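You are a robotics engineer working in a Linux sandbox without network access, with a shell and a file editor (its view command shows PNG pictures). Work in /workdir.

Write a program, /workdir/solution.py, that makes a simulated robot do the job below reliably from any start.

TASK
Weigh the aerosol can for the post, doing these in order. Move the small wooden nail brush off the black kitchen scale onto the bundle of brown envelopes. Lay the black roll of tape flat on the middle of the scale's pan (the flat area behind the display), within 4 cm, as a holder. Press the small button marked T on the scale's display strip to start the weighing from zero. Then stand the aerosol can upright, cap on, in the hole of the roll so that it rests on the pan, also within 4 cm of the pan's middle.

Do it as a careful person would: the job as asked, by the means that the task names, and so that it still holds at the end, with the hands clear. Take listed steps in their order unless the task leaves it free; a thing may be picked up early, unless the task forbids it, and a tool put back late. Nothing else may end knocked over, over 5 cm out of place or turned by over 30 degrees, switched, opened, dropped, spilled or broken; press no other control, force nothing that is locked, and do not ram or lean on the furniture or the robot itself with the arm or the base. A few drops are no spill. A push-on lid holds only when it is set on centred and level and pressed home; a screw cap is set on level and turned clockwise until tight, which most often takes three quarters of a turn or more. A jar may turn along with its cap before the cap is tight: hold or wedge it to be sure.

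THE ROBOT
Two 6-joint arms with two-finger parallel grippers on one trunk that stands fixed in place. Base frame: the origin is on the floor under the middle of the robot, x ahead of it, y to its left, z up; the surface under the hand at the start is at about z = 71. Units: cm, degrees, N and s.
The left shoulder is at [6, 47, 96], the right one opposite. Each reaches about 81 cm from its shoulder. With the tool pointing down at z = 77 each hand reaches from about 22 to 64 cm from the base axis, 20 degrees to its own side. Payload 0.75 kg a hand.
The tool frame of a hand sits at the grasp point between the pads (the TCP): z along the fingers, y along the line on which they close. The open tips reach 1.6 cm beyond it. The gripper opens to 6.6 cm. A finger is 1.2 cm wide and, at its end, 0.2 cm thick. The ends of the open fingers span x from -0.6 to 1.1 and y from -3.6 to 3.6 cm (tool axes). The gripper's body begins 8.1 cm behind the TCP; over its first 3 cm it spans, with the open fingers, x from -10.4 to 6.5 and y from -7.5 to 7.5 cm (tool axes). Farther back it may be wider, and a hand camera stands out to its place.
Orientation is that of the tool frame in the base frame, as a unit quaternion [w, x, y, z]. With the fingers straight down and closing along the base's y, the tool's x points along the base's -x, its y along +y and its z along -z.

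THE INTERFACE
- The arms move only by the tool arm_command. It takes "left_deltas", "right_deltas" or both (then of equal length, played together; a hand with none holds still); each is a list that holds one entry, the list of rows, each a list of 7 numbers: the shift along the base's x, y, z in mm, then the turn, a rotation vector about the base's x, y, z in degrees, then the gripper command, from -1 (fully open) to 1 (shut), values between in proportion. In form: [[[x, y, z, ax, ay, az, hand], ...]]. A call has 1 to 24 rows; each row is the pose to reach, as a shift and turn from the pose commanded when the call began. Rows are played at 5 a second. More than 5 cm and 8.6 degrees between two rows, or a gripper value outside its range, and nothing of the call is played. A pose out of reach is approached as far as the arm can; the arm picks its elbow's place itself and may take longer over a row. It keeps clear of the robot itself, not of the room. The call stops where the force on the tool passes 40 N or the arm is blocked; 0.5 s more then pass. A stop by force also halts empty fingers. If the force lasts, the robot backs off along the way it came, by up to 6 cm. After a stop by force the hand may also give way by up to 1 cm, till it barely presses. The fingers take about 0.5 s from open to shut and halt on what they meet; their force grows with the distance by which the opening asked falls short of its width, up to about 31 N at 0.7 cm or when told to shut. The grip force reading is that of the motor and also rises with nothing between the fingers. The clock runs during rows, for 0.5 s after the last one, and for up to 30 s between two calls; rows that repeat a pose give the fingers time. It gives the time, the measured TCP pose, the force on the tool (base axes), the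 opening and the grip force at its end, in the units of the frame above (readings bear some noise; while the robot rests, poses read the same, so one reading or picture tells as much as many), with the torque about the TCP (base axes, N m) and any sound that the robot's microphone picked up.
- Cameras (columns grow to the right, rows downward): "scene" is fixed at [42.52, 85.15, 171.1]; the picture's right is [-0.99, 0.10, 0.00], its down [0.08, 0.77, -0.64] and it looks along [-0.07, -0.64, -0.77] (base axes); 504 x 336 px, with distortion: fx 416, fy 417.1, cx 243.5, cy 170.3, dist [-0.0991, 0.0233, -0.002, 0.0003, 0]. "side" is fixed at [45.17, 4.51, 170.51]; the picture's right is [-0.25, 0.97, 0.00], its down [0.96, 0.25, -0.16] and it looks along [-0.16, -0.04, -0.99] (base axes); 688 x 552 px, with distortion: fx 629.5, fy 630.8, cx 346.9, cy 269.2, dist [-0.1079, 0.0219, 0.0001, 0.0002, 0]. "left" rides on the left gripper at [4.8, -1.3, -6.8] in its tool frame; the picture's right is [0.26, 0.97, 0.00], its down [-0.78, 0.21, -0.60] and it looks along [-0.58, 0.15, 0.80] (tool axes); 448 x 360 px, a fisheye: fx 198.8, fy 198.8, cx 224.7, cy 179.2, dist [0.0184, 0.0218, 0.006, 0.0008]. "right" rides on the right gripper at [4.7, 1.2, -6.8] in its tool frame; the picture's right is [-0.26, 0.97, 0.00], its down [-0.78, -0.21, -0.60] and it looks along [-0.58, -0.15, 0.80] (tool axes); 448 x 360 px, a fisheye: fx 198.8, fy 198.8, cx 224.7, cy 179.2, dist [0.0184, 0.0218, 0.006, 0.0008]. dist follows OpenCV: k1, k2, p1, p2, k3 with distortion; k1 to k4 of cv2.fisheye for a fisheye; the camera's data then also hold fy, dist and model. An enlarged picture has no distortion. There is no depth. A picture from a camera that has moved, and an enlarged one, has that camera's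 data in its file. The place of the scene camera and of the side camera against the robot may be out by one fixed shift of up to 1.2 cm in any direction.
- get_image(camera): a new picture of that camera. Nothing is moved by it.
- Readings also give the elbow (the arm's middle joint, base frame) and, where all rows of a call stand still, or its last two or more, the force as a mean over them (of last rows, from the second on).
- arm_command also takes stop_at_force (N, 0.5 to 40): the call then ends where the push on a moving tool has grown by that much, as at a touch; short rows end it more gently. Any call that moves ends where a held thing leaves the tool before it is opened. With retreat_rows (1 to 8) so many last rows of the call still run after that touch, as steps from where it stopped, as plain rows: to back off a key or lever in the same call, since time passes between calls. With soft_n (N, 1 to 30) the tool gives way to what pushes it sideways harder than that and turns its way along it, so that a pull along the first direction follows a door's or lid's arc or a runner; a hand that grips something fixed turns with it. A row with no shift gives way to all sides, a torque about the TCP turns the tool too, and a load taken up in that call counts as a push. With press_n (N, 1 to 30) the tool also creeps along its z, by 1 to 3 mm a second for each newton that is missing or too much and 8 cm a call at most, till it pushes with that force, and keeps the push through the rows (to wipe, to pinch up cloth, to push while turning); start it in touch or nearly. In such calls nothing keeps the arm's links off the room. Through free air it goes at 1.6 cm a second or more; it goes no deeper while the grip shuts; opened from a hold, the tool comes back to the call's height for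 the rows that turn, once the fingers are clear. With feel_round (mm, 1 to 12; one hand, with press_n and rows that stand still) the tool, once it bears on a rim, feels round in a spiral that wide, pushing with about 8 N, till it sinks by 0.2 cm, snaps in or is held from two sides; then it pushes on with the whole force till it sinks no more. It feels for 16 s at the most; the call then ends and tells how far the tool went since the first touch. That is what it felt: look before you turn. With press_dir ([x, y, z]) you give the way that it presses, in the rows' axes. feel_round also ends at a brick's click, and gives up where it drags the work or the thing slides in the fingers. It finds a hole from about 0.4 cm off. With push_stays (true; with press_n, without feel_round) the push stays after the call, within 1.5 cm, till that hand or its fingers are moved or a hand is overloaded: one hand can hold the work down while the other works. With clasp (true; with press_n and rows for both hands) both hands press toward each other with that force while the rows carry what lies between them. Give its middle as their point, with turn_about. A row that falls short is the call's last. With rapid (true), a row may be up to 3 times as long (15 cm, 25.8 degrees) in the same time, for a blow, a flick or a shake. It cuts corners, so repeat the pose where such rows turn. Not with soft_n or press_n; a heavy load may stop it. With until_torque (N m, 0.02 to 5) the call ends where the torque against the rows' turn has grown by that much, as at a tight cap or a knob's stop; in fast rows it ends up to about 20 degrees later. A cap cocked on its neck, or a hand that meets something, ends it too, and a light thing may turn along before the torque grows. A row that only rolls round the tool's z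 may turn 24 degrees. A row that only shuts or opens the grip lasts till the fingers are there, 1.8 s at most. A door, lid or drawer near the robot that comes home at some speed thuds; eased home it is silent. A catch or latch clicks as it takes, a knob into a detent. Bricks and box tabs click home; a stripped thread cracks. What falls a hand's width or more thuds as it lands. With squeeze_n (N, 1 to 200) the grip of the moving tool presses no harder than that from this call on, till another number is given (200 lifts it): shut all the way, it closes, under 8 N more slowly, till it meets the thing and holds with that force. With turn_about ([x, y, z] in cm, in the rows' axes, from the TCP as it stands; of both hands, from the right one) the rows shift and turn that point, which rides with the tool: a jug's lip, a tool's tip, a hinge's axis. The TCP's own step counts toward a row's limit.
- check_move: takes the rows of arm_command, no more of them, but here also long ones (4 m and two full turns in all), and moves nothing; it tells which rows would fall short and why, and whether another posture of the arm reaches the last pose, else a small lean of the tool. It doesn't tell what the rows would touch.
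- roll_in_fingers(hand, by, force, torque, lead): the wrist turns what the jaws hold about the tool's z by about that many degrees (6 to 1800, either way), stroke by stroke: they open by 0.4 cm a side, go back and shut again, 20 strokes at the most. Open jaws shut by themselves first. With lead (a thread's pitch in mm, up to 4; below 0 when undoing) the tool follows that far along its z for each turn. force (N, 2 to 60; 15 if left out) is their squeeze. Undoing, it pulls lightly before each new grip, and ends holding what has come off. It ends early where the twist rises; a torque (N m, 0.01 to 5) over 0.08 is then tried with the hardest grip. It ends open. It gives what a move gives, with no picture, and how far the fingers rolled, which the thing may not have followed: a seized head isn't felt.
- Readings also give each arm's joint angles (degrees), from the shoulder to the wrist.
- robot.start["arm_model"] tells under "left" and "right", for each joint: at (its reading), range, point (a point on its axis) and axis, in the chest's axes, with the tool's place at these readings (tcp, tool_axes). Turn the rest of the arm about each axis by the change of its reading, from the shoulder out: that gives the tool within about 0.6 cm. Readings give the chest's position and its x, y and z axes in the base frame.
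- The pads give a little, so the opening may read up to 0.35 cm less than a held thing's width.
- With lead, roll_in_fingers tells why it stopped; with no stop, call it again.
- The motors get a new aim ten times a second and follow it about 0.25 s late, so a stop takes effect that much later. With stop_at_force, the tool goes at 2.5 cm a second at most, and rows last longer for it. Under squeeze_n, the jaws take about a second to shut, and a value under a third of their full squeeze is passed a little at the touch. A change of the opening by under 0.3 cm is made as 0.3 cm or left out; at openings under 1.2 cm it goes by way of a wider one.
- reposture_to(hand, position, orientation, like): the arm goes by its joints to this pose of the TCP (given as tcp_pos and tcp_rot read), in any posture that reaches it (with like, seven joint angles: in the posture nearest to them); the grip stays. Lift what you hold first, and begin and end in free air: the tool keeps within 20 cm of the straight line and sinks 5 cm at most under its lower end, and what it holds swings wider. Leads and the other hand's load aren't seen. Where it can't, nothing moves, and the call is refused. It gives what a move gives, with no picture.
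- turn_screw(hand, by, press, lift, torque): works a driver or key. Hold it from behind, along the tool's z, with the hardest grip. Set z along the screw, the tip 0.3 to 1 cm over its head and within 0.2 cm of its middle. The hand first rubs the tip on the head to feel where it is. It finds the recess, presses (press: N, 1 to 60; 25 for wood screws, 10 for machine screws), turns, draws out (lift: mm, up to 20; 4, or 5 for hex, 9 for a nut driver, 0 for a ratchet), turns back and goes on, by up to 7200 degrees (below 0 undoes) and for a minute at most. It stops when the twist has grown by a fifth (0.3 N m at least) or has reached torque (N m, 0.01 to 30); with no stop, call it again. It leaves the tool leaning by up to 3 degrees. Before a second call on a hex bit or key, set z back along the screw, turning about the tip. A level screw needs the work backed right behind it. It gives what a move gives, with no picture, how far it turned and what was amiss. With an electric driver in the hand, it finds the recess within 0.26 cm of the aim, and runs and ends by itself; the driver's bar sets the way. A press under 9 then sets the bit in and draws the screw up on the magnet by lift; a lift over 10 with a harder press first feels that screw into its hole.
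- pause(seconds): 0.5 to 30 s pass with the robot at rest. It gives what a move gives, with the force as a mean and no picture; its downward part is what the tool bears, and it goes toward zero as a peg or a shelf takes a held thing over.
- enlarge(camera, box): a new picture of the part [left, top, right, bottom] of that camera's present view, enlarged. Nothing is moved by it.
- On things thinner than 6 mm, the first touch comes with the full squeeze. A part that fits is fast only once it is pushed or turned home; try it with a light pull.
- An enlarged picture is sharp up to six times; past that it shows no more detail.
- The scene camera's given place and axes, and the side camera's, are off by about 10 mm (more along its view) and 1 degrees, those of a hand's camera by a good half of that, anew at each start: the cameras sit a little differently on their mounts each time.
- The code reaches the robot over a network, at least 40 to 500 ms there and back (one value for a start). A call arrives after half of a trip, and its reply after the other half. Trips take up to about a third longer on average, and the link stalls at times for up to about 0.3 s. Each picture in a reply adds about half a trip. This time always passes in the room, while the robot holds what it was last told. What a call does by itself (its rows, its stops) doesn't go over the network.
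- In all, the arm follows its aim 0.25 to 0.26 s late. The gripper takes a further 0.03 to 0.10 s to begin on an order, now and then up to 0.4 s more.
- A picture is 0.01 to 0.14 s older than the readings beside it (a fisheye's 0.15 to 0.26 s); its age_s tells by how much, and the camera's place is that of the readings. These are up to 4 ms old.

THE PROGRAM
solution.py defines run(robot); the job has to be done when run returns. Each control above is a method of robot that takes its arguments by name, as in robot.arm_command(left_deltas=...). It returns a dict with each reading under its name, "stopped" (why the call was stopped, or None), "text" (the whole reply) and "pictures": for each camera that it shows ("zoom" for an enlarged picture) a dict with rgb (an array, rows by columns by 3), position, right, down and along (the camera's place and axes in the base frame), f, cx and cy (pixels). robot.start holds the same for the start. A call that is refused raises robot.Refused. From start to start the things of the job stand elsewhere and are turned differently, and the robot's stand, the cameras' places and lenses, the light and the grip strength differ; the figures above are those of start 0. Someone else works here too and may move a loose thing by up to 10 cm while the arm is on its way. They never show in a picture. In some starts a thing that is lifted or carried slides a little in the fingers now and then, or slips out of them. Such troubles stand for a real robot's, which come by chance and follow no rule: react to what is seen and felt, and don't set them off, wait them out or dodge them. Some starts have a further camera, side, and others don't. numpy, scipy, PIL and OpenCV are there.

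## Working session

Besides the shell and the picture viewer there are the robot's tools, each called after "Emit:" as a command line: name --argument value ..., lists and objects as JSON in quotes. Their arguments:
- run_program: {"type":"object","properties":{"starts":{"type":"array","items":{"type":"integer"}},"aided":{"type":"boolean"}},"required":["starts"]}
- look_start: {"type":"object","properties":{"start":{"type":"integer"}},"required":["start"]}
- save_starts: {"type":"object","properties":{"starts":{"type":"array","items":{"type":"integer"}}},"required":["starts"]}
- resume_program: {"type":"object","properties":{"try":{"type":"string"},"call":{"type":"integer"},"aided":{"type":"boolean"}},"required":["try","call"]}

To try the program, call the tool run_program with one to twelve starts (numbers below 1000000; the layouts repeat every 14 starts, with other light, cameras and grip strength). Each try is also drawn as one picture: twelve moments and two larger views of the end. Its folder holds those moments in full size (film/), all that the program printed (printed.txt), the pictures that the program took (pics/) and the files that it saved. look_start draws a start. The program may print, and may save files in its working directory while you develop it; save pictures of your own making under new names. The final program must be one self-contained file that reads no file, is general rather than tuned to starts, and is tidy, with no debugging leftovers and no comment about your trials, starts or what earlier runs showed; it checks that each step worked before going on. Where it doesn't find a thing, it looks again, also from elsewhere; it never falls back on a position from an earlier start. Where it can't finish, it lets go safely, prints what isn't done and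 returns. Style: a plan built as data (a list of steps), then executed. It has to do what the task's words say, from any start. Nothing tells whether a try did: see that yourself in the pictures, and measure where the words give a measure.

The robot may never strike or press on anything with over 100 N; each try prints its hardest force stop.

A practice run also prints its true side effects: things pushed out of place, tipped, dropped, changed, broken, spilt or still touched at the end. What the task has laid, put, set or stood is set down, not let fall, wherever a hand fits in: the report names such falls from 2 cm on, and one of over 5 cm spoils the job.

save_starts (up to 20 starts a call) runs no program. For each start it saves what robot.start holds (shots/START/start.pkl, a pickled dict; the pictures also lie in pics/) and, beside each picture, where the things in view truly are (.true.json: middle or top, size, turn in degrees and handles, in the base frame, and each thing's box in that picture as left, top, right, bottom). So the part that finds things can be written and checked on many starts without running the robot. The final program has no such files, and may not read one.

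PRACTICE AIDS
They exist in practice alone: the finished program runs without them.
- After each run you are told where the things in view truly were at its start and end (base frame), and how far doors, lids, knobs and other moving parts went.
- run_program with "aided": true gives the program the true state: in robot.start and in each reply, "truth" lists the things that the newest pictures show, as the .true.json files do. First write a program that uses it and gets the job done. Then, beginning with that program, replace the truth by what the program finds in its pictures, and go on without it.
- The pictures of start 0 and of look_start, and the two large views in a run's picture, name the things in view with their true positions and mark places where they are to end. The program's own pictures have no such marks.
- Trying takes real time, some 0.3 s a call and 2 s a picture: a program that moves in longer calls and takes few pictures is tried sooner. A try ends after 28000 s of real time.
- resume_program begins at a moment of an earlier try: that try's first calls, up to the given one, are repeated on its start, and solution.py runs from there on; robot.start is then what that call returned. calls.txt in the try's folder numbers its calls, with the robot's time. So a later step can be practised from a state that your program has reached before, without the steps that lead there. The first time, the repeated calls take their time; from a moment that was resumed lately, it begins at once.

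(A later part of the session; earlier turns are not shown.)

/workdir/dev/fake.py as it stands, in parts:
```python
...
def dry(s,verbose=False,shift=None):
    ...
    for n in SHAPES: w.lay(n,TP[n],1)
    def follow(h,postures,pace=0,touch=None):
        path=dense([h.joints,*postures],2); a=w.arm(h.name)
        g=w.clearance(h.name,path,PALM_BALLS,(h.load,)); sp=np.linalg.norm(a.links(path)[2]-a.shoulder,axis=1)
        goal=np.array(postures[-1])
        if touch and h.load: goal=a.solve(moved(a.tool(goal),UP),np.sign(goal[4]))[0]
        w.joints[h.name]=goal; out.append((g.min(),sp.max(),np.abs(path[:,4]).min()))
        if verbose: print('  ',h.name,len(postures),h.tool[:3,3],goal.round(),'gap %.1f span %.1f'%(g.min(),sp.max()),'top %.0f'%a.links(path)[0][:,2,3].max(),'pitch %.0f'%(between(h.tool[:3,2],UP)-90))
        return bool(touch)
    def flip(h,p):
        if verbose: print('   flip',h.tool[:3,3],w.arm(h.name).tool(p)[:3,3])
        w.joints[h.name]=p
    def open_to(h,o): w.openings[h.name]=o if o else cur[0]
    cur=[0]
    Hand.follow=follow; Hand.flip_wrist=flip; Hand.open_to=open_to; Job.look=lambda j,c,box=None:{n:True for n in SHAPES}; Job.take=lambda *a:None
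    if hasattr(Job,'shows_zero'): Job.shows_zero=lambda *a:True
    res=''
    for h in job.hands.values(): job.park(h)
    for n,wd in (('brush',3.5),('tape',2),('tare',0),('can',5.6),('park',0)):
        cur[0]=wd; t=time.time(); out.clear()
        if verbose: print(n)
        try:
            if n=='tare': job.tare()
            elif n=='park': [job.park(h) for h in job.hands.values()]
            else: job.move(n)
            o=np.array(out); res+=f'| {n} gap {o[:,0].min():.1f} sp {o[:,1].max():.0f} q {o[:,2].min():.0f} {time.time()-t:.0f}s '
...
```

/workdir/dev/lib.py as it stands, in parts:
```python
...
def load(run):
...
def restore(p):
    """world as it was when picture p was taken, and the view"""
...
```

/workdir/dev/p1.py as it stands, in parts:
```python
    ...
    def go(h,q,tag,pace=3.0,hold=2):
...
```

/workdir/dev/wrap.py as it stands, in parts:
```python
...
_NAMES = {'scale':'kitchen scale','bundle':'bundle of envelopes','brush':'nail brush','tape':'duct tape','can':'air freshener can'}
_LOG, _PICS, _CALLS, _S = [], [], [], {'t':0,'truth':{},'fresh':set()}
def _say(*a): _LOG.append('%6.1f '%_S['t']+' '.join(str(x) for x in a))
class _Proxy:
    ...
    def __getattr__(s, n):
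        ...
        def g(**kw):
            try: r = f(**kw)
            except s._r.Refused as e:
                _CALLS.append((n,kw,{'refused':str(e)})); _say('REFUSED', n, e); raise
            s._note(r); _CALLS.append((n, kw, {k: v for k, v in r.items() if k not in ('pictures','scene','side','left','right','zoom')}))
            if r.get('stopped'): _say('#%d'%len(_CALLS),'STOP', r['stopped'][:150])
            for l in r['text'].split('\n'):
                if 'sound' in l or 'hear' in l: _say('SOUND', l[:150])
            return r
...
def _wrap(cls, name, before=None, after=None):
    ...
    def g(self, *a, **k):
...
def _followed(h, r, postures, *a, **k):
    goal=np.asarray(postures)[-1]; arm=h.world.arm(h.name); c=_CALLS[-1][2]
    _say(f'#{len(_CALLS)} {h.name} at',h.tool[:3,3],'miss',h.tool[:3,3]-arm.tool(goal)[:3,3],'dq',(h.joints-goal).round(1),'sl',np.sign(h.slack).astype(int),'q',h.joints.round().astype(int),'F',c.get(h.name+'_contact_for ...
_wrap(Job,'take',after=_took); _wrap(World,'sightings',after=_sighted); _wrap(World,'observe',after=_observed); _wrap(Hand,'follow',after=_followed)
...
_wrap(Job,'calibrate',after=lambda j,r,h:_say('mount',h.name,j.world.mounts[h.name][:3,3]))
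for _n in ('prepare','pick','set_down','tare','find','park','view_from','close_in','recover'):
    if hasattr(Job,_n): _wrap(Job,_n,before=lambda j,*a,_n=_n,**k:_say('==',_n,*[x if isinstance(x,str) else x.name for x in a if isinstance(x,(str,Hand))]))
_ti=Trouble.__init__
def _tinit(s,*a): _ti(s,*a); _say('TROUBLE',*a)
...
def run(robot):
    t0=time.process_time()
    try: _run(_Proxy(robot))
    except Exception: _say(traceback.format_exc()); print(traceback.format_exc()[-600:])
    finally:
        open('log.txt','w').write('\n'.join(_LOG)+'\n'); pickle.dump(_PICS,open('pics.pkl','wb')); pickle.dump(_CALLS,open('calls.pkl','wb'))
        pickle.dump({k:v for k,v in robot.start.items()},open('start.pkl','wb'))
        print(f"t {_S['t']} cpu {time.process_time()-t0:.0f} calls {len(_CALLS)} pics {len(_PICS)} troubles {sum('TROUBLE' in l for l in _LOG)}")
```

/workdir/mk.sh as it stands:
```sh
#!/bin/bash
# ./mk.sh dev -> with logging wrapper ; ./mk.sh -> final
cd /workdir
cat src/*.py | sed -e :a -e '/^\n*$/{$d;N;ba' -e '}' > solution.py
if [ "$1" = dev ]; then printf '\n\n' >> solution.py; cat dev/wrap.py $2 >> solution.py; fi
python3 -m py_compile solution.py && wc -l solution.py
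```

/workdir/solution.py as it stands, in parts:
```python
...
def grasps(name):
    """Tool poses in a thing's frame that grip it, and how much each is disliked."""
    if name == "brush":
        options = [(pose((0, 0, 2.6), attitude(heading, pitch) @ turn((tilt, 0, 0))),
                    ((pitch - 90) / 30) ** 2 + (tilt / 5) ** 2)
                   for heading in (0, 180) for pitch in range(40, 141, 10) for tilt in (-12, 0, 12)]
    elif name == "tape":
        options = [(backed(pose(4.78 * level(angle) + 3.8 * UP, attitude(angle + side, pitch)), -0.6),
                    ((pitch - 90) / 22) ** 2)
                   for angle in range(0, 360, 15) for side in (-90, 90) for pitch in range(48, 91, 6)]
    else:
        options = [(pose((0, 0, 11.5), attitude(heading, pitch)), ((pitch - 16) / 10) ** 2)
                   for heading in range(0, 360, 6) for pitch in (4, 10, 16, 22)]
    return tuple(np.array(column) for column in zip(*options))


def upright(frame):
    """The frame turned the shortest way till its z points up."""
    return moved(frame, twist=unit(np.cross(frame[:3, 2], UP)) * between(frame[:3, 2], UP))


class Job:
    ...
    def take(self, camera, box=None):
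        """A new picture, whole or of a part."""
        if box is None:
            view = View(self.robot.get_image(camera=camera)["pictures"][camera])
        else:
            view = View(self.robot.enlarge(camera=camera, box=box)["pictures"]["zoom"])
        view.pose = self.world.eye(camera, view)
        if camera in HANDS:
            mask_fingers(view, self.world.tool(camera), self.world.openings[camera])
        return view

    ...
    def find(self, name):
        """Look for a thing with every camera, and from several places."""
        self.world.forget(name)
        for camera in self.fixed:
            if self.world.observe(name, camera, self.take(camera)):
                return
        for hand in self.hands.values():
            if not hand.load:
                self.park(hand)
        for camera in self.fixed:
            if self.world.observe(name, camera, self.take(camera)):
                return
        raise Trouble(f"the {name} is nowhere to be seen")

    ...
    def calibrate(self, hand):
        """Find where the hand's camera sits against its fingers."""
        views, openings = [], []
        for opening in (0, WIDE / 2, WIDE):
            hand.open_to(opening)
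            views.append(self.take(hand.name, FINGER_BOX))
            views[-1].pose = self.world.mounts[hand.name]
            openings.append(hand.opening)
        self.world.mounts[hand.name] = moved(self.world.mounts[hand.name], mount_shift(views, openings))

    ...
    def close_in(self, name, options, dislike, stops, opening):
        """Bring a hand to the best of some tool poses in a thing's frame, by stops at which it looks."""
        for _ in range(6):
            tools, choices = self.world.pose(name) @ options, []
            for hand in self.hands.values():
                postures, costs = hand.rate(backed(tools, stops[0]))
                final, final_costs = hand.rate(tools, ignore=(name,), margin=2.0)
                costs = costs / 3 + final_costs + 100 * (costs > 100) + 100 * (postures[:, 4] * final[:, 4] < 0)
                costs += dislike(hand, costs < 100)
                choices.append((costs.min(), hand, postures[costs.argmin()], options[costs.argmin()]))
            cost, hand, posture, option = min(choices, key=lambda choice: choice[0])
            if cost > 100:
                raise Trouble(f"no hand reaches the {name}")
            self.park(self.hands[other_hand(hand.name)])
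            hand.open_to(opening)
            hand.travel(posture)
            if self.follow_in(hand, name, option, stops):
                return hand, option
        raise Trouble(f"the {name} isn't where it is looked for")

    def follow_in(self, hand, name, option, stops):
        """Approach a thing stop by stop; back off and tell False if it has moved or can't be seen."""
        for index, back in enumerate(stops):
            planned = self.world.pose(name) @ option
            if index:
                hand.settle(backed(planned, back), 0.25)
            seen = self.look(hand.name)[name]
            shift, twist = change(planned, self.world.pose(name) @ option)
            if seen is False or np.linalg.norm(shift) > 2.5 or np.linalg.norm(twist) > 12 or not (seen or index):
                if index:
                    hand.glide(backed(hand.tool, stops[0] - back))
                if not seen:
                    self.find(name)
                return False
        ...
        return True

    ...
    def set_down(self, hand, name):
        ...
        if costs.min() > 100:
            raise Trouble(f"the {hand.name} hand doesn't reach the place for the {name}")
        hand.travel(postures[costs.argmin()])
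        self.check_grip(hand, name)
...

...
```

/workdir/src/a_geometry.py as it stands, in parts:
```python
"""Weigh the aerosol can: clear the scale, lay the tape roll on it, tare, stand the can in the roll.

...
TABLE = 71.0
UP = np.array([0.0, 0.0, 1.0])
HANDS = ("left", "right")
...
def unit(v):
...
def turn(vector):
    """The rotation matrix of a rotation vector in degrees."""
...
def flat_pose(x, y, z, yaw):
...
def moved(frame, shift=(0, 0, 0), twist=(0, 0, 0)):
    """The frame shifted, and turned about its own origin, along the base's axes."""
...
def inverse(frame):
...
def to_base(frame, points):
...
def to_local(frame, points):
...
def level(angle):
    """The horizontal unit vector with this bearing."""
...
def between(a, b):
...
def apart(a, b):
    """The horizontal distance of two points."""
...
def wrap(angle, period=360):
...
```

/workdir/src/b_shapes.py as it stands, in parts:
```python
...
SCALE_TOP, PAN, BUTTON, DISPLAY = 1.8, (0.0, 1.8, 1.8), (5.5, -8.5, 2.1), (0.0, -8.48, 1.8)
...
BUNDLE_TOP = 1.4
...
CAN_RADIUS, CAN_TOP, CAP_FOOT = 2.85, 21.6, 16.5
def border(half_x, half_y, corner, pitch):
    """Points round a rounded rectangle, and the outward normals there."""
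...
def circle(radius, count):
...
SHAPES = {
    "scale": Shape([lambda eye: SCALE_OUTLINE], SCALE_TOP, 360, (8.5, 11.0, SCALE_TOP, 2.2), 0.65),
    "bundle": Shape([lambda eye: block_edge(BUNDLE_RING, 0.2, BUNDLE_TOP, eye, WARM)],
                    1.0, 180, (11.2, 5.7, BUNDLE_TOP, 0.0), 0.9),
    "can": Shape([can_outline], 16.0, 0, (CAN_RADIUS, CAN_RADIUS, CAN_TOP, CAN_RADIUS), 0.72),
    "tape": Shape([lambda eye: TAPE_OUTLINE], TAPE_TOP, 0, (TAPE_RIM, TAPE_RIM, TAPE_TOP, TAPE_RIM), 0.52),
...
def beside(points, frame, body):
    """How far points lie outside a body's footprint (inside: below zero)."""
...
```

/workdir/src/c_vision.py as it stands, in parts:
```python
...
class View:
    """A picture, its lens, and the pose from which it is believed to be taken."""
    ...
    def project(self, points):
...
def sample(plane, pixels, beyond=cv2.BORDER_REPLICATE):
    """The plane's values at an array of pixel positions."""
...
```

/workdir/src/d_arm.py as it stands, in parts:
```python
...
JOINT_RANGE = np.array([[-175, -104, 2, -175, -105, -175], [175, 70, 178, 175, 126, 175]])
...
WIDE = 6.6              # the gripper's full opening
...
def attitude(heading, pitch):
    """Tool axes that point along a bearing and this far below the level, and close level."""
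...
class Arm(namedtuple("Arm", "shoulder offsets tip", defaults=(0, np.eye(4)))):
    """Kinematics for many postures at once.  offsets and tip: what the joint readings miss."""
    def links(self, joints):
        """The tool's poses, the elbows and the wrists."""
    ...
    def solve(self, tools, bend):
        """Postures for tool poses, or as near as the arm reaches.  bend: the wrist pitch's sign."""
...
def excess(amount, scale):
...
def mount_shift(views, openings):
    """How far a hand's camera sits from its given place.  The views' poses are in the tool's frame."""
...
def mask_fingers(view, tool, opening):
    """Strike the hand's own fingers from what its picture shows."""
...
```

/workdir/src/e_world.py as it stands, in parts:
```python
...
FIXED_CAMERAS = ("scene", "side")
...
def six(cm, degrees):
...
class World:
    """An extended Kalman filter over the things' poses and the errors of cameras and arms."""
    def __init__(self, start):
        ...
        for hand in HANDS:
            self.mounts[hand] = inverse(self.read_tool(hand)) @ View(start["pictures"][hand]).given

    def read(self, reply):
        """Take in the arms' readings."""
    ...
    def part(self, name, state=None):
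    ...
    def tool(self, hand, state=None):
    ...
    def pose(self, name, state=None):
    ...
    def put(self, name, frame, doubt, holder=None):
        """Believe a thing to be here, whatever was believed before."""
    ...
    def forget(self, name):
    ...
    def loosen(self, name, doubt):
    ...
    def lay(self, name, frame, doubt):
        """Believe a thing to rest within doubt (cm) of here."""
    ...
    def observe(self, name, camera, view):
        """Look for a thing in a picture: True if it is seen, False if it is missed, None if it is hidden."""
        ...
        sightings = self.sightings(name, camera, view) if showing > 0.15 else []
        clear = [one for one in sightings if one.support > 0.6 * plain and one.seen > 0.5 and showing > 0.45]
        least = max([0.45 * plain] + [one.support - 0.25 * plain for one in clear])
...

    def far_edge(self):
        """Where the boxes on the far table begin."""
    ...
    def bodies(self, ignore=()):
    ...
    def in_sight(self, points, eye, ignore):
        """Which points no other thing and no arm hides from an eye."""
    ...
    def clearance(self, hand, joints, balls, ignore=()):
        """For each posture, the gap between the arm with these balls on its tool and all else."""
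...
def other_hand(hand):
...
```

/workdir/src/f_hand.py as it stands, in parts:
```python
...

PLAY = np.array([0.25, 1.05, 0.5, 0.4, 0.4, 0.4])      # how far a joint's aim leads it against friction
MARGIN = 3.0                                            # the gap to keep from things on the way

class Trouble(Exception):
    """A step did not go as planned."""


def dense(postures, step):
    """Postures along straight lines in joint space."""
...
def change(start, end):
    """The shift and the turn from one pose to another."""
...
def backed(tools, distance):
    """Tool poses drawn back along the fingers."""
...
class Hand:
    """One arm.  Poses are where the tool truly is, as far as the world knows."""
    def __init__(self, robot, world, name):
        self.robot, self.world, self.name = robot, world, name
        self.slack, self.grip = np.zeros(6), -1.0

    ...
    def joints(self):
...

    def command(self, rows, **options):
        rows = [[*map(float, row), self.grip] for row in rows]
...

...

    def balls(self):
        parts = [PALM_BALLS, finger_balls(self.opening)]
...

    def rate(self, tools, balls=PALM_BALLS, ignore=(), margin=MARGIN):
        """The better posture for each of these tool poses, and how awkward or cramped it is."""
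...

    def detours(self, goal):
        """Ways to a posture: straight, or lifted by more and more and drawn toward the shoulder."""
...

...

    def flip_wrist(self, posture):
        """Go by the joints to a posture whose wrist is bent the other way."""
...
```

View /tmp/m.png

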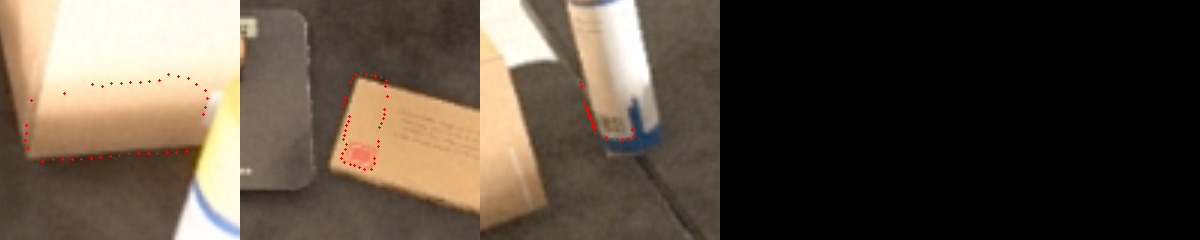

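```bash
cd /workdir; python3 - <<'E'
def sub(f,a,b):
    s=open(f).read(); assert s.count(a)==1,(f,a,s.count(a)); open(f,'w').write(s.replace(a,b))
def cut(f,a,b,new):
    s=open(f).read(); i=s.index(a); j=s.index(b,i) if b else len(s); open(f,'w').write(s[:i]+new+s[j:])
sub('src/e_world.py','one.seen > 0.5 and showing','one.seen > 0.6 and showing')
f='src/f_hand.py'
sub(f,'[0.25, 1.05, 0.5, 0.4, 0.4, 0.4])      #','[0.15, 1.05, 0.6, 0.1, 0.15, 0.1])     #')
sub(f,'self.slack, self.grip = np.zeros(6), -1.0','self.slack, self.grip, self.heard = np.zeros(6), -1.0, ""')
cut(f,'    def command(','    def balls(','''    def command(self, rows):
        rows = [[*map(float, row), self.grip] for row in rows]
        reply = self.robot.arm_command(**{self.name + "_deltas": [rows]})
        self.world.read(reply)
        self.heard = reply.get("heard") or ""
        if reply["stopped"]:
            self.slack = np.zeros(6)
            raise Trouble(f"the {self.name} hand was {reply['stopped']}")

    def open_to(self, opening):
        if self.grip != 1 - 2 * opening / WIDE:
            self.grip = 1 - 2 * opening / WIDE
            self.command(np.zeros((2, 6)))

    def follow(self, postures, pace):
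        """Go through postures at pace (cm a row), easing in and out."""
        path = dense([self.joints, *postures], 0.5)
        aims = [path[0] + self.slack]
        for posture, step in zip(path[1:], np.diff(path, axis=0)):
            self.slack = np.clip(self.slack + 20 * step, -PLAY, PLAY)
            aims.append(posture + self.slack)
        aims, arm = dense(aims, 0.5), Arm(self.world.shoulders[self.name])
        tools = arm.links(aims)[0]
        swing = Rotation.from_matrix(tools[1:, :3, :3] @ tools[:-1, :3, :3].transpose(0, 2, 1)).magnitude()
        effort = np.cumsum(np.r_[0, np.max([np.linalg.norm(np.diff(tools[:, :3, 3], axis=0), axis=1) / pace,
                                            np.degrees(swing) / 6.5, np.abs(np.diff(aims, axis=0)).max(1) / 9], 0)])
        marks = np.cumsum([0, 0.4] + [1] * int(effort[-1]) + [0.5, 0.25, 0.1, 0])
        tools = arm.links(np.column_stack([np.interp(marks / marks[-1] * effort[-1], effort, column)
                                           for column in aims.T]))[0]
        for first in range(0, len(tools) - 1, 24):
            self.command([np.concatenate(change(tools[first], tool)) * six(10, 1) for tool in tools[first + 1:][:24]])
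            if self.load:
                self.world.loosen(self.load, SLIDE)

    def glide(self, target, pace=2.0):
        """Go straight to a pose."""
        start = self.tool
        shift, twist = change(start, target)
        shares = np.linspace(0, 1, 2 + int(np.linalg.norm(shift) / 2 + np.linalg.norm(twist) / 5))[1:]
        line = [moved(start, share * shift, share * twist) for share in shares]
        postures = self.world.arm(self.name).solve(line, np.sign(self.joints[4]))
        if np.abs(np.diff(np.vstack([self.joints, postures]), axis=0)).max() > 60:
            raise Trouble(f"the {self.name} wrist can't follow a straight line there")
        self.follow(postures, pace)

    def settle(self, target, leeway, point=(0, 0, 0)):
        """Go straight to a pose, and on till a point of the tool is within leeway (along the tool's axes)."""
        for _ in range(4):
            if (np.abs(to_local(target, to_base(self.tool, point)) - point) < leeway).all():
                return
            self.glide(target)

''')
sub(f,'''

class Trouble''','''SLIDE = np.array([0.1, 0.1, 0.2, 1.0, 1.0, 1.0])        # how far a held thing may shift in one move


class Trouble''')
cut(f,'    def detours(','    def flip_wrist','''    def home(self, bend):
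        """A posture high up at the side, out of the way."""
        side = 1 if self.name == "left" else -1
        posture = self.world.arm(self.name).solve(pose((27, 41 * side, 104), attitude(-16 * side, 75)), 1)[0]
        return posture if bend > 0 else np.r_[posture[:4], -25, posture[5]]

    def parked(self):
        return np.abs(self.joints - self.home(self.joints[4])).max() < 10

    def park(self):
        if not self.parked():
            self.travel(self.home(self.joints[4]))

    def detours(self, goal):
        """Ways to a posture: straight, or lifted by more and more and drawn toward the shoulder."""
        arm, ends, bend = self.world.arm(self.name), np.array([self.joints, goal]), np.sign(goal[4])
        tools = arm.links(ends)[0]
        yield ends
        for rise in (1, 3, 5, 8, 12, 17, 23, 30):
            heights = np.maximum(tools[:, 2, 3], tools[:, 2, 3].min() + rise)
            first, last = arm.solve([moved(tool, UP * (z - tool[2, 3])) for tool, z in zip(tools, heights)], bend)
            yield np.array([ends[0], first, last, goal])
            middle = arm.tool((first + last) / 2)
            inward = unit((arm.shoulder - middle[:3, 3]) * (1, 1, 0))
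            for pull in (-8, 0, 8, 15):
                via = moved(middle, pull * inward + UP * (heights.mean() - middle[2, 3]))
                yield np.array([ends[0], first, arm.solve(via, bend)[0], last, goal])

    def travel(self, goal):
        """Go to a posture by the shortest way that keeps clear of everything."""
        if self.joints[4] * goal[4] < 0:
            self.park()
            self.flip_wrist(self.home(goal[4]))
        arm, balls, ranking = self.world.arm(self.name), self.balls(), []
        for way in self.detours(goal):
            path = dense(way, 2.5)
            steps = np.r_[0, np.linalg.norm(np.diff(arm.links(path)[0][:, :3, 3], axis=0), axis=1)]
            gaps = self.world.clearance(self.name, path, balls, (self.load,))
            wanted = np.minimum(gaps[0] + 0.4 * np.cumsum(steps), gaps[-1] + 0.4 * (steps.sum() - np.cumsum(steps)))
            wanted = np.minimum(wanted, 0.7 * MARGIN if self.load else MARGIN)
            barred = (way < JOINT_RANGE[0]).any() or (way > JOINT_RANGE[1]).any() or (np.abs(way[1:-1, 4]) < 9).any()
            cost = steps.sum() + 0.1 * np.abs(np.diff(way, axis=0)).max(1).sum() + 1000 * barred
            ranking.append((cost + excess(wanted - gaps, 0.15).max(), (gaps - np.minimum(wanted, 0.5)).min(), way))
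        _, room, way = min(ranking, key=lambda entry: entry[0])
        if room < -0.5:
            raise Trouble(f"the {self.name} hand has no clear way")
        self.follow(way[1:], 2.5 if self.load else 3.5)

''')
E
cat > src/g_job.py <<'E'
# ---------------------------------------------------------------- the robot's skills

TIP = 1.6               # the fingers' ends beyond the grasp point
FINGER_BOX = [90, 70, 350, 250]
HIGH = TABLE + CAN_TOP + 5
SEARCH_SPOTS = [(x, y, TABLE) for y in (-22, 0, 22, -42, 42) for x in (36, 58)]

# onto, spot, tolerance: where a thing goes; stops: how far short of it the hand halts to look;
# widths: the openings that show it held; lifts: the heights at which it halts on its way down.
Cargo = namedtuple("Cargo", "onto spot tolerance stops widths lifts")
CARGO = {
    "brush": Cargo("bundle", (0, 0, BUNDLE_TOP), 3.5, (7.5, 4.0, 0), (2.6, 4.3), (3.0, 1.2)),
    "tape": Cargo("scale", PAN, 2.0, (7.5, 4.0, 0), (1.3, 3.4), (2.6, 1.2)),
    "can": Cargo("tape", (0, 0, 0), 1.6, (9.5, 5.5, 2.8, 0), (5.0, 6.1), (7.4, 5.9, 3.5, 1.2)),
}
LEEWAY = (0.4, 0.2, 0.4)        # how nearly the hand has to hit a pose, along its own axes


def grasps(name):
    """Tool poses in a thing's frame that grip it, and how much each is disliked."""
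    if name == "brush":
        options = [(pose((0, 0, 2.6), attitude(heading, pitch) @ turn((tilt, 0, 0))),
                    ((pitch - 90) / 30) ** 2 + (tilt / 5) ** 2)
                   for heading in (0, 180) for pitch in range(40, 141, 10) for tilt in (-12, 0, 12)]
    elif name == "tape":
        options = [(backed(pose(4.78 * level(angle) + 3.8 * UP, attitude(angle + side, pitch)), -0.6),
                    ((pitch - 90) / 22) ** 2)
                   for angle in range(0, 360, 15) for side in (-90, 90) for pitch in range(48, 91, 6)]
    else:
        options = [(pose((0, 0, 11.5), attitude(heading, pitch)), ((pitch - 16) / 10) ** 2)
                   for heading in range(0, 360, 6) for pitch in (4, 10, 16, 22)]
    return tuple(np.array(column) for column in zip(*options))


def upright(frame):
    """The frame turned the shortest way till its z points up."""
    return moved(frame, twist=unit(np.cross(frame[:3, 2], UP)) * between(frame[:3, 2], UP))


def placings(spot, held):
    """Tool poses that stand a thing, held like this, on a spot, turned every way."""
    return np.array([flat_pose(*spot, yaw) for yaw in range(0, 360, 10)]) @ inverse(held)


def display_shows_zero(view, scale):
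    """Whether the display holds just two signs, of which the first is a tall ring: 0 g."""
    xs, ys = np.meshgrid(np.arange(-2.7, 2.7, 0.03), np.arange(-1.0, 1.0, 0.03))
    patch = sample(view.rgb[:, :, 1], view.project(to_base(scale, np.stack([xs, ys, 0 * xs], -1) + DISPLAY)))
    patch = cv2.GaussianBlur(patch, (0, 0), 1.0)
    ink = (patch < np.percentile(patch, (3, 70)).mean()).astype(np.uint8)
    signs, holes = ([box for box in cv2.connectedComponentsWithStats(mask)[2][1:] if 40 < box[4] < mask.size / 2]
                    for mask in (ink, 1 - ink))
    return len(signs) == 2 and len(holes) == 2 and min(holes, key=lambda box: box[0])[3] * 0.03 > 0.6


class Job:
    """Each skill looks before it acts, and again afterwards."""

    def __init__(self, robot):
        self.robot, self.world = robot, World(robot.start)
        self.hands = {name: Hand(robot, self.world, name) for name in HANDS}
        self.lenses = {camera: View(picture) for camera, picture in robot.start["pictures"].items()}
        self.fixed = [camera for camera in FIXED_CAMERAS if camera in self.lenses]
        self.calibrated = self.tared = self.inspected = False

    # ---- seeing

    def take(self, camera, box=None):
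        """A new picture, whole or of a part."""
        if box is None:
            view = View(self.robot.get_image(camera=camera)["pictures"][camera])
        else:
            view = View(self.robot.enlarge(camera=camera, box=box)["pictures"]["zoom"])
        view.pose = self.world.eye(camera, view)
        if camera in HANDS:
            mask_fingers(view, self.world.tool(camera), self.world.openings[camera])
        return view

    def box_round(self, camera, middle, radius):
        """The part of a camera's picture that shows a ball."""
        view = self.lenses[camera]
        view.pose = self.world.eye(camera, view)
        half = np.clip(radius * view.picture["f"] / np.linalg.norm(middle - view.pose[:3, 3]), 28, 160)
        pixel = np.clip(view.project(middle), half, np.array(view.rgb.shape[1::-1]) - half)
        return [int(value) for value in (*(pixel - half), *(pixel + half))]

    def look(self, *cameras, at=None):
        """Bring the known things up to date; tell of each whether it is seen, missed or hidden."""
        verdicts = dict.fromkeys(SHAPES)
        for camera in cameras:
            close = at is not None and camera in self.fixed
            view = self.take(camera, self.box_round(camera, at, 17) if close else None)
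            for name in filter(self.world.frames.__contains__, SHAPES):
                seen = self.world.observe(name, camera, view)
                if seen is not None and not verdicts[name]:
                    verdicts[name] = seen
        return verdicts

    def survey(self):
        """Make sure that all things are where they are believed to be."""
        for name, seen in self.look(*self.fixed).items():
            if name not in self.world.frames or (seen is False and name not in self.world.holders):
                self.find(name)

    def view_from(self, hand, points, distances=(17, 22, 28), lowest=TABLE):
        """Bring a hand's camera to where it sees these points; tell whether there is such a place."""
        eye, middle = self.world.mounts[hand.name][:3, 3], np.mean(points, 0)
        options = [(distance, heading, pitch) for distance in distances
                   for heading in range(-180, 180, 15) for pitch in range(35, 96, 10)]
        tools = np.array([pose(middle, attitude(heading, pitch)) @ pose(-eye - distance * unit((-0.15, 0, 1)))
                          for distance, heading, pitch in options])
        postures, costs = hand.rate(tools, hand.balls(), margin=5.0)
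        costs += [(distance - distances[0]) / 6 + excess(60 - pitch, 25) for distance, _, pitch in options]
        costs += np.abs(postures - hand.joints).max(1) / 100 + 3 * (postures[:, 4] * hand.joints[4] < 0)
        costs += 100 * (tools[:, 2, 3] < lowest)
        best = np.argsort(costs)[:60]
        hidden = [1 - self.world.in_sight(points, to_base(tools[i], eye), (hand.name,)).mean() for i in best]
        choice = best[np.argmin(costs[best] + 12 * np.array(hidden))]
        if costs[choice] < 100:
            hand.travel(postures[choice])
        return costs[choice] < 100

    def spot_from_above(self, name, spot):
        """Look for a thing round a spot with the nearer free hand."""
        free = [hand for hand in self.hands.values() if not hand.load]
        hand = min(free, key=lambda one: apart(self.world.shoulders[one.name], spot))
        if len(free) == 2:
            self.hands[other_hand(hand.name)].park()
        hand.open_to(WIDE)
        points = (spot[0], spot[1], TABLE + 5) + circle(7, 8)[0]
        return self.view_from(hand, points, (28, 34, 40), HIGH) and self.world.observe(name, hand.name, self.take(hand.name))

    def find(self, name):
        """Look for a thing where it was, then everywhere, with every camera."""
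        def fixed_cameras_show_it():
            return any(self.world.observe(name, camera, self.take(camera)) for camera in self.fixed)

        if name in self.world.frames and fixed_cameras_show_it():
            return
        for hand in self.hands.values():
            if not hand.load:
                hand.park()
        if name in self.world.frames:
            if fixed_cameras_show_it() or self.spot_from_above(name, self.world.pose(name)[:3, 3]):
                return
            self.world.forget(name)
        if not fixed_cameras_show_it() and not any(self.spot_from_above(name, spot) for spot in SEARCH_SPOTS):
            raise Trouble(f"the {name} is nowhere to be seen")

    # ---- getting ready

    def calibrate(self, hand):
        """Find where the hand's camera sits against its fingers."""
        views, openings = [], []
        for opening in (0, WIDE / 2, WIDE):
            hand.open_to(opening)
            views.append(self.take(hand.name, FINGER_BOX))
            views[-1].pose = self.world.mounts[hand.name]
            openings.append(hand.opening)
        self.world.mounts[hand.name] = moved(self.world.mounts[hand.name], mount_shift(views, openings))

    def prepare(self):
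        if not self.calibrated:
            for hand in self.hands.values():
                inward = unit((self.world.shoulders[hand.name] - hand.tool[:3, 3]) * (1, 1, 0))
                hand.glide(moved(hand.tool, 4 * inward + UP * max(0, 104 - hand.tool[2, 3])), 3.0)
                hand.park()
                self.calibrate(hand)
            self.calibrated = True
        views = {camera: self.take(camera) for camera in self.fixed}
        for name in SHAPES:
            for camera, view in views.items():
                self.world.observe(name, camera, view)
            if name not in self.world.frames:
                self.find(name)

    def ready(self):
        return self.calibrated and all(name in self.world.frames for name in SHAPES)

    # ---- reaching

    def close_in(self, name, options, dislike, stops, opening):
        """Bring a hand to the best of some tool poses in a thing's frame, by stops at which it looks."""
        for _ in range(6):
            self.survey()
            tools, choices = self.world.pose(name) @ options, []
            for hand in self.hands.values():
                postures, costs = hand.rate(backed(tools, stops[0]))
                final, final_costs = hand.rate(tools, ignore=(name,), margin=2.0)
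                costs = costs / 3 + final_costs + 100 * (costs > 100) + 100 * (postures[:, 4] * final[:, 4] < 0)
                costs += dislike(hand, costs < 100)
                choices.append((costs.min(), hand, postures[costs.argmin()], options[costs.argmin()]))
            cost, hand, posture, option = min(choices, key=lambda choice: choice[0])
            if cost > 100:
                raise Trouble(f"no hand reaches the {name}")
            self.hands[other_hand(hand.name)].park()
            hand.open_to(opening)
            hand.travel(posture)
            if self.follow_in(hand, name, option, stops):
                return hand, option
        raise Trouble(f"the {name} isn't where it is looked for")

    def follow_in(self, hand, name, option, stops):
        """Approach a thing stop by stop; back off and tell False if it has moved or can't be seen."""
        for index, back in enumerate(stops):
            planned = self.world.pose(name) @ option
            if index:
                hand.settle(backed(planned, back), LEEWAY)
            seen = self.look(hand.name)[name]
            shift, twist = change(planned, self.world.pose(name) @ option)
            if seen is False or np.linalg.norm(shift) > 2.5 or np.linalg.norm(twist) > 12 or not (seen or index):
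                if index:
                    hand.glide(backed(hand.tool, stops[0] - back))
                if not seen:
                    self.find(name)
                return False
            hand.settle(backed(self.world.pose(name) @ option, back), np.multiply(LEEWAY, 1.5 if index else 5))
        return True

    # ---- carrying

    def goal(self, name):
        return to_base(self.world.pose(CARGO[name].onto), CARGO[name].spot)

    def pick(self, name):
        options, awkward = grasps(name)

        def dislike(hand, feasible):
            costs = awkward + 100
            if feasible.any():
                tools = np.concatenate([placings(self.goal(name), inverse(option)) for option in options[feasible]])
                onward = hand.rate(tools, ignore=(name, CARGO[name].onto), margin=2.0)[1]
                costs[feasible] += onward.reshape(feasible.sum(), -1).min(1) - 100
            return costs

        hand, _ = self.close_in(name, options, dislike, CARGO[name].stops, WIDE)
        self.world.put(name, self.world.pose(name), six(0.4, 4), hand.name)
        hand.open_to(0)
        self.check_grip(hand)
        hand.glide(moved(hand.tool, 2.5 * UP), 1.5)
        self.check_grip(hand)
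        self.look(hand.name)
        return hand

    def holds(self, hand):
        low, high = CARGO[hand.load].widths
        return low < hand.opening < high

    def check_grip(self, hand):
        if not self.holds(hand):
            raise Trouble(f"the {hand.load} isn't held")

    def aim(self, hand, place):
        """The tool pose that has the held thing upright with its foot at a place; and that foot in the tool."""
        thing = self.world.pose(hand.load)
        held = inverse(hand.tool) @ thing
        return pose(place, upright(thing)[:3, :3]) @ inverse(held), held[:3, 3]

    def carry(self, hand, spot):
        """Bring the held thing over a spot."""
        name = hand.load
        tools, ignore = placings(spot, inverse(hand.tool) @ self.world.pose(name)), (CARGO[name].onto,)
        postures, costs = hand.rate(pose(CARGO[name].lifts[0] * UP) @ tools, ignore=ignore, margin=2.0)
        final, final_costs = hand.rate(tools, ignore=ignore, margin=2.0)
        costs += final_costs + np.abs(postures - hand.joints).max(1) / 60 + 100 * (postures[:, 4] * final[:, 4] < 0)
        if costs.min() > 100:
            raise Trouble(f"the {hand.name} hand doesn't reach the place for the {name}")
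        hand.travel(postures[costs.argmin()])
        self.check_grip(hand)

    def set_down(self, hand, spot_now):
        """Lower the held thing, stop by stop, onto a spot that is kept in view, and let go."""
        name, watcher, spot = hand.load, self.hands[other_hand(hand.name)], spot_now()
        cameras, tolerance = [hand.name], CARGO[name].tolerance / 5
        self.carry(hand, spot)
        if name == "can":
            cameras += self.fixed
            if self.view_from(watcher, spot + circle(5, 8)[0] + UP * 7):
                cameras.append(watcher.name)
        for index, lift in enumerate(CARGO[name].lifts):
            for attempt in range(4):
                if index or attempt:
                    target, foot = self.aim(hand, spot_now() + lift * UP)
                    hand.glide(target, 1.0)
                    if self.world.pose(name)[2, 3] > spot_now()[2] + lift + 0.9:
                        raise Trouble(f"something is in the way of the {name}")
                    hand.settle(target, (0.4, tolerance, tolerance), foot)
                self.look(*(camera for camera in cameras if camera in HANDS or not index + attempt), at=spot + UP * 12)
                self.check_grip(hand)
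                if apart(spot_now(), spot) > 2.5:
                    raise Trouble(f"the place for the {name} has moved")
                if apart(self.world.pose(name)[:3, 3], spot_now()) < (1.5 * tolerance if index else 1.0):
                    break
        hand.glide(self.aim(hand, spot_now() - 0.3 * UP)[0], 0.5)
        self.release(hand)
        if not self.look(*cameras, at=spot + UP * 12)[name]:
            self.find(name)

    def release(self, hand):
        name = hand.load
        self.world.lay(name, self.world.pose(name), 1.0)
        hand.open_to(WIDE)
        hand.glide(backed(hand.tool, CARGO[name].stops[0]), 1.5)

    def put_aside(self, hand):
        """Stand the held thing on the nearest bare part of the table."""
        name, place = hand.load, self.world.pose(hand.load)[:3, 3]
        spots = np.array([(x, y, TABLE) for x in range(28, int(self.world.far_edge()) - 12, 2) for y in range(-40, 41, 2)])
        room = np.min([beside(spots, frame, body) for frame, body in self.world.bodies((name,))], 0)
        costs = np.linalg.norm(spots - place, axis=1) + 10 * excess(SHAPES[name].body[0] + 6 - room, 1)
        costs += 0.5 * np.linalg.norm(spots - self.world.shoulders[hand.name], axis=1)
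        self.set_down(hand, lambda: spots[costs.argmin()])

    def free_hands(self, keep=None):
        for hand in self.hands.values():
            if hand.load not in (None, keep):
                self.put_aside(hand)

    def move(self, name):
        self.free_hands(keep=name)
        self.inspected = False
        self.tared &= name != "tape"
        hand = self.hands[self.world.holders[name]] if name in self.world.holders else self.pick(name)
        self.survey()
        self.set_down(hand, lambda: self.goal(name))

    def rests(self, name):
        """Whether a thing was last seen standing free on its spot."""
        if name in self.world.holders or not self.ready():
            return False
        frame, goal = self.world.pose(name), self.goal(name)
        return (apart(frame[:3, 3], goal) < CARGO[name].tolerance and abs(frame[2, 3] - goal[2]) < 1.0
                and between(frame[:3, 2], UP) < 8)

    # ---- the scale

    def tare(self):
        self.free_hands()
        self.inspected = False
        options = [(heading, pitch) for heading in range(0, 360, 10) for pitch in range(60, 91, 6)]
        tools = np.array([backed(pose(BUTTON, attitude(*option)), TIP) for option in options])
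        awkward = np.array([excess(90 - pitch, 15) for _, pitch in options])
        hand, option = self.close_in("scale", tools, lambda *_: awkward, (7.5, 3.0, 1.2), 0)
        for _ in range(4):      # each push that is held up adds to the force
            hand.glide(pose(-0.6 * UP) @ self.world.pose("scale") @ option, 0.5)
            if "click" in hand.heard:
                break
        hand.glide(backed(self.world.pose("scale") @ option, 8.0))
        hand.open_to(WIDE)
        self.view_from(hand, to_base(self.world.pose("scale"), border(3.2, 1.4, 0, 2)[0] + DISPLAY + 0.3 * UP))
        self.look(hand.name)
        view = self.take(hand.name, self.box_round(hand.name, to_base(self.world.pose("scale"), DISPLAY), 6))
        self.tared = display_shows_zero(view, self.world.pose("scale"))

    def is_tared(self):
        return self.tared

    # ---- ending

    def withdraw(self):
        self.free_hands()
        for hand in self.hands.values():
            hand.park()
        self.survey()
        self.inspected = True

    def is_withdrawn(self):
        return self.inspected

    def recover(self):
        """After a trouble: open a hand that has lost its load, and get both hands into free air."""
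        self.world.read(self.robot.pause(seconds=2))
        for hand in self.hands.values():
            name = hand.load
            if name and self.holds(hand):
                rise = self.goal(name)[2] + CARGO[name].lifts[0] - self.world.pose(name)[2, 3]
                hand.glide(moved(hand.tool, UP * max(rise, 0.1)), 1.5)
            elif name:
                self.release(hand)
                self.find(name)
            elif self.world.clearance(hand.name, hand.joints, hand.balls())[0] < 1.5:
                hand.glide(backed(hand.tool, 7.5), 1.5)


# ---------------------------------------------------------------- the plan

Step = namedtuple("Step", "words act check about")
PLAN = [
    Step("find the things", Job.prepare, Job.ready, ()),
    Step("move the nail brush onto the envelopes", Job.move, Job.rests, ("brush",)),
    Step("lay the roll of tape on the middle of the pan", Job.move, Job.rests, ("tape",)),
    Step("press T to weigh from zero", Job.tare, Job.is_tared, ()),
    Step("stand the can in the roll", Job.move, Job.rests, ("can",)),
    Step("take the hands away and look it all over", Job.withdraw, Job.is_withdrawn, ()),
]
TRIES = 6


def open_steps(job):
    return [step for step in PLAN if not step.check(job, *step.about)]


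def attempt(job, act, *about):
    """Do one thing; after a trouble, get back into a safe state."""
    for action, arguments in ((act, about), (Job.recover, ()), (Job.recover, ())):
        try:
            return action(job, *arguments)
        except (Trouble, job.robot.Refused) as trouble:
            print("Trouble:", trouble)


def run(robot):
    """Work on the first step whose check fails, till none is left or one has used up its tries."""
    job, tries = Job(robot), dict.fromkeys(PLAN, TRIES)
    while open_steps(job) and tries[open_steps(job)[0]]:
        step = open_steps(job)[0]
        tries[step] -= 1
        attempt(job, step.act, *step.about)
    if open_steps(job):
        attempt(job, Job.withdraw)
    for step in open_steps(job):
        print("Not done:", step.words)


E
python3 - <<'E'
def sub(f,a,b):
    s=open(f).read(); assert s.count(a)==1,(f,a,s.count(a)); open(f,'w').write(s.replace(a,b))
f='/workdir/dev/wrap.py'
sub(f,"for _n in ('prepare','pick','set_down','tare','find','park','view_from','close_in','recover'):","for _n in ('pick','set_down','find','view_from','close_in','recover','put_aside','release','survey','spot_from_above'):")
sub(f,"_ti=Trouble.__init__","""_wrap(Hand,'flip_wrist',after=lambda h,r,p:_say('flip',h.name,h.joints))
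_at=attempt
def attempt(job,act,*about):
    _say('====',act.__name__,*about); return _at(job,act,*about)
_dz=display_shows_zero
def display_shows_zero(v,s):
    r=_dz(v,s); _say('DISPLAY',r,'p%d'%v.index); return r
_ti=Trouble.__init__""")
sub(f,"'op',h.opening, 'TOUCH' if r else '')","'op',h.opening)\n    _MOVES.append((h.name,goal,h.joints,h.slack,len(_CALLS),h.load))")
sub(f,"_LOG, _PICS, _CALLS, _S = [], [], [], ","_MOVES=[]\n_LOG, _PICS, _CALLS, _S = [], [], [], ")
sub(f,"pickle.dump(_CALLS,open('calls.pkl','wb'))","pickle.dump(_CALLS,open('calls.pkl','wb')); pickle.dump(_MOVES,open('moves.pkl','wb'))")
sub(f,"if 'sound' in l or 'hear' in l:","if l.startswith('heard'):")
f='/workdir/dev/fake.py'
s=open(f).read()
s=s.replace("def follow(h,postures,pace=0,touch=None):","def follow(h,postures,pace=0):").replace("        if touch and h.load: goal=a.solve(moved(a.tool(goal),UP),np.sign(goal[4]))[0]\n","        h.heard='click'\n").replace("        return bool(touch)\n","")
s=s.replace("Job.look=lambda j,c,box=None:","Job.look=lambda j,*c,at=None:").replace("    if hasattr(Job,'shows_zero'): Job.shows_zero=lambda *a:True\n","    globals()['display_shows_zero']=lambda *a:True\n").replace("job.park(h)","h.park()")
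open(f,'w').write(s)
E
python3 - <<'E'
exec(open('/workdir/dev/lib.py').read())
P=load('005_start0')
for i in (8,14,44,48):
    w,v=restore(P[i]); print(i,display_shows_zero(v,w.pose('scale')))
E
time python3 dev/fake.py 0 1 2 3 4 5 6 > /tmp/a.txt & python3 dev/fake.py 7 8 9 10 11 12 13 > /tmp/b.txt; wait; cat /tmp/a.txt /tmp/b.txt
```

```text
8 False
14 False
44 True
48 True
0 | brush gap 4.1 sp 51 q 32 0s | tape gap 3.4 sp 55 q 26 0s | tare gap 3.9 sp 54 q 48 0s | can gap 1.9 sp 50 q 25 0s | park gap 9.3 sp 42 q 25 0s 
1 | brush gap 4.9 sp 53 q 33 0s | tape gap 1.8 sp 54 q 24 0s | tare gap 3.6 sp 54 q 44 0s | can gap 1.9 sp 47 q 25 0s | park gap 5.3 sp 39 q 25 0s 
2 | brush gap 2.8 sp 54 q 26 0s | tape gap 3.0 sp 56 q 25 0s | tare gap 4.7 sp 54 q 48 0s | can gap 1.9 sp 52 q 20 0s | park gap 10.3 sp 49 q 25 0s 
3 | brush gap 3.4 sp 55 q 37 0s | tape gap 2.0 sp 54 q 18 0s | tare gap 5.6 sp 52 q 24 0s | can gap 1.9 sp 51 q 20 0s | park gap 10.4 sp 43 q 25 0s 
4 | brush gap 4.9 sp 50 q 46 0s | tape gap 2.6 sp 55 q 24 0s | tare gap 4.8 sp 53 q 34 0s | can gap 1.9 sp 49 q 25 0s | park gap 10.1 sp 39 q 25 0s 
5 | brush gap 2.8 sp 53 q 28 0s | tape gap 3.8 sp 52 q 27 0s | tare gap 3.9 sp 52 q 41 0s | can gap 1.9 sp 48 q 25 0s | park gap 7.6 sp 48 q 25 0s 
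6 | brush gap 3.4 sp 53 q 39 0s | tape gap 2.1 sp 55 q 25 0s | tare gap 5.6 sp 52 q 25 0s | can gap 1.9 sp 51 q 21 0s | park gap 10.4 sp 43 q 25 0s 
7 | brush gap 3.4 sp 51 q 25 0s | tape gap 3.8 sp 52 q 29 0s | tare gap 3.9 sp 52 q 41 0s | can gap 1.9 sp 45 q 25 0s | park gap 8.7 sp 45 q 25 0s 
8 | brush gap 3.4 sp 54 q 37 0s | tape gap 2.5 sp 55 q 21 0s | tare gap 3.9 sp 55 q 48 0s | can gap 1.9 sp 49 q 25 0s | park gap 9.3 sp 42 q 25 0s 
9 | brush gap 2.1 sp 55 q 42 0s | tape gap 3.8 sp 54 q 24 0s | tare gap 3.9 sp 52 q 41 0s | can gap 1.9 sp 48 q 25 0s | park gap 7.1 sp 48 q 25 0s 
10 | brush gap 4.9 sp 58 q 46 0s | tape gap 2.6 sp 55 q 35 0s | tare gap 4.8 sp 53 q 34 0s | can gap 1.9 sp 49 q 18 0s | park gap 9.7 sp 39 q 25 0s 
11 | brush gap 2.1 sp 56 q 53 0s | tape gap 1.9 sp 55 q 24 0s | tare gap 3.9 sp 53 q 45 0s | can gap 1.9 sp 51 q 25 0s | park gap 10.2 sp 51 q 25 0s 
12 | brush gap 4.1 sp 51 q 28 0s | tape gap 3.4 sp 55 q 24 0s | tare gap 3.6 sp 55 q 51 0s | can gap 1.9 sp 51 q 25 0s | park gap 6.0 sp 36 q 25 0s 
13 | brush gap 3.4 sp 52 q 31 0s | tape gap 2.1 sp 55 q 25 0s | tare gap 5.6 sp 52 q 25 0s | can gap 1.9 sp 51 q 21 0s | park gap 10.3 sp 43 q 25 0s 
real	0m10.231s
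user	0m9.992s
sys	0m0.136s
```

```bash
cd /workdir; ./mk.sh dev
```

```text
1460 solution.py
```

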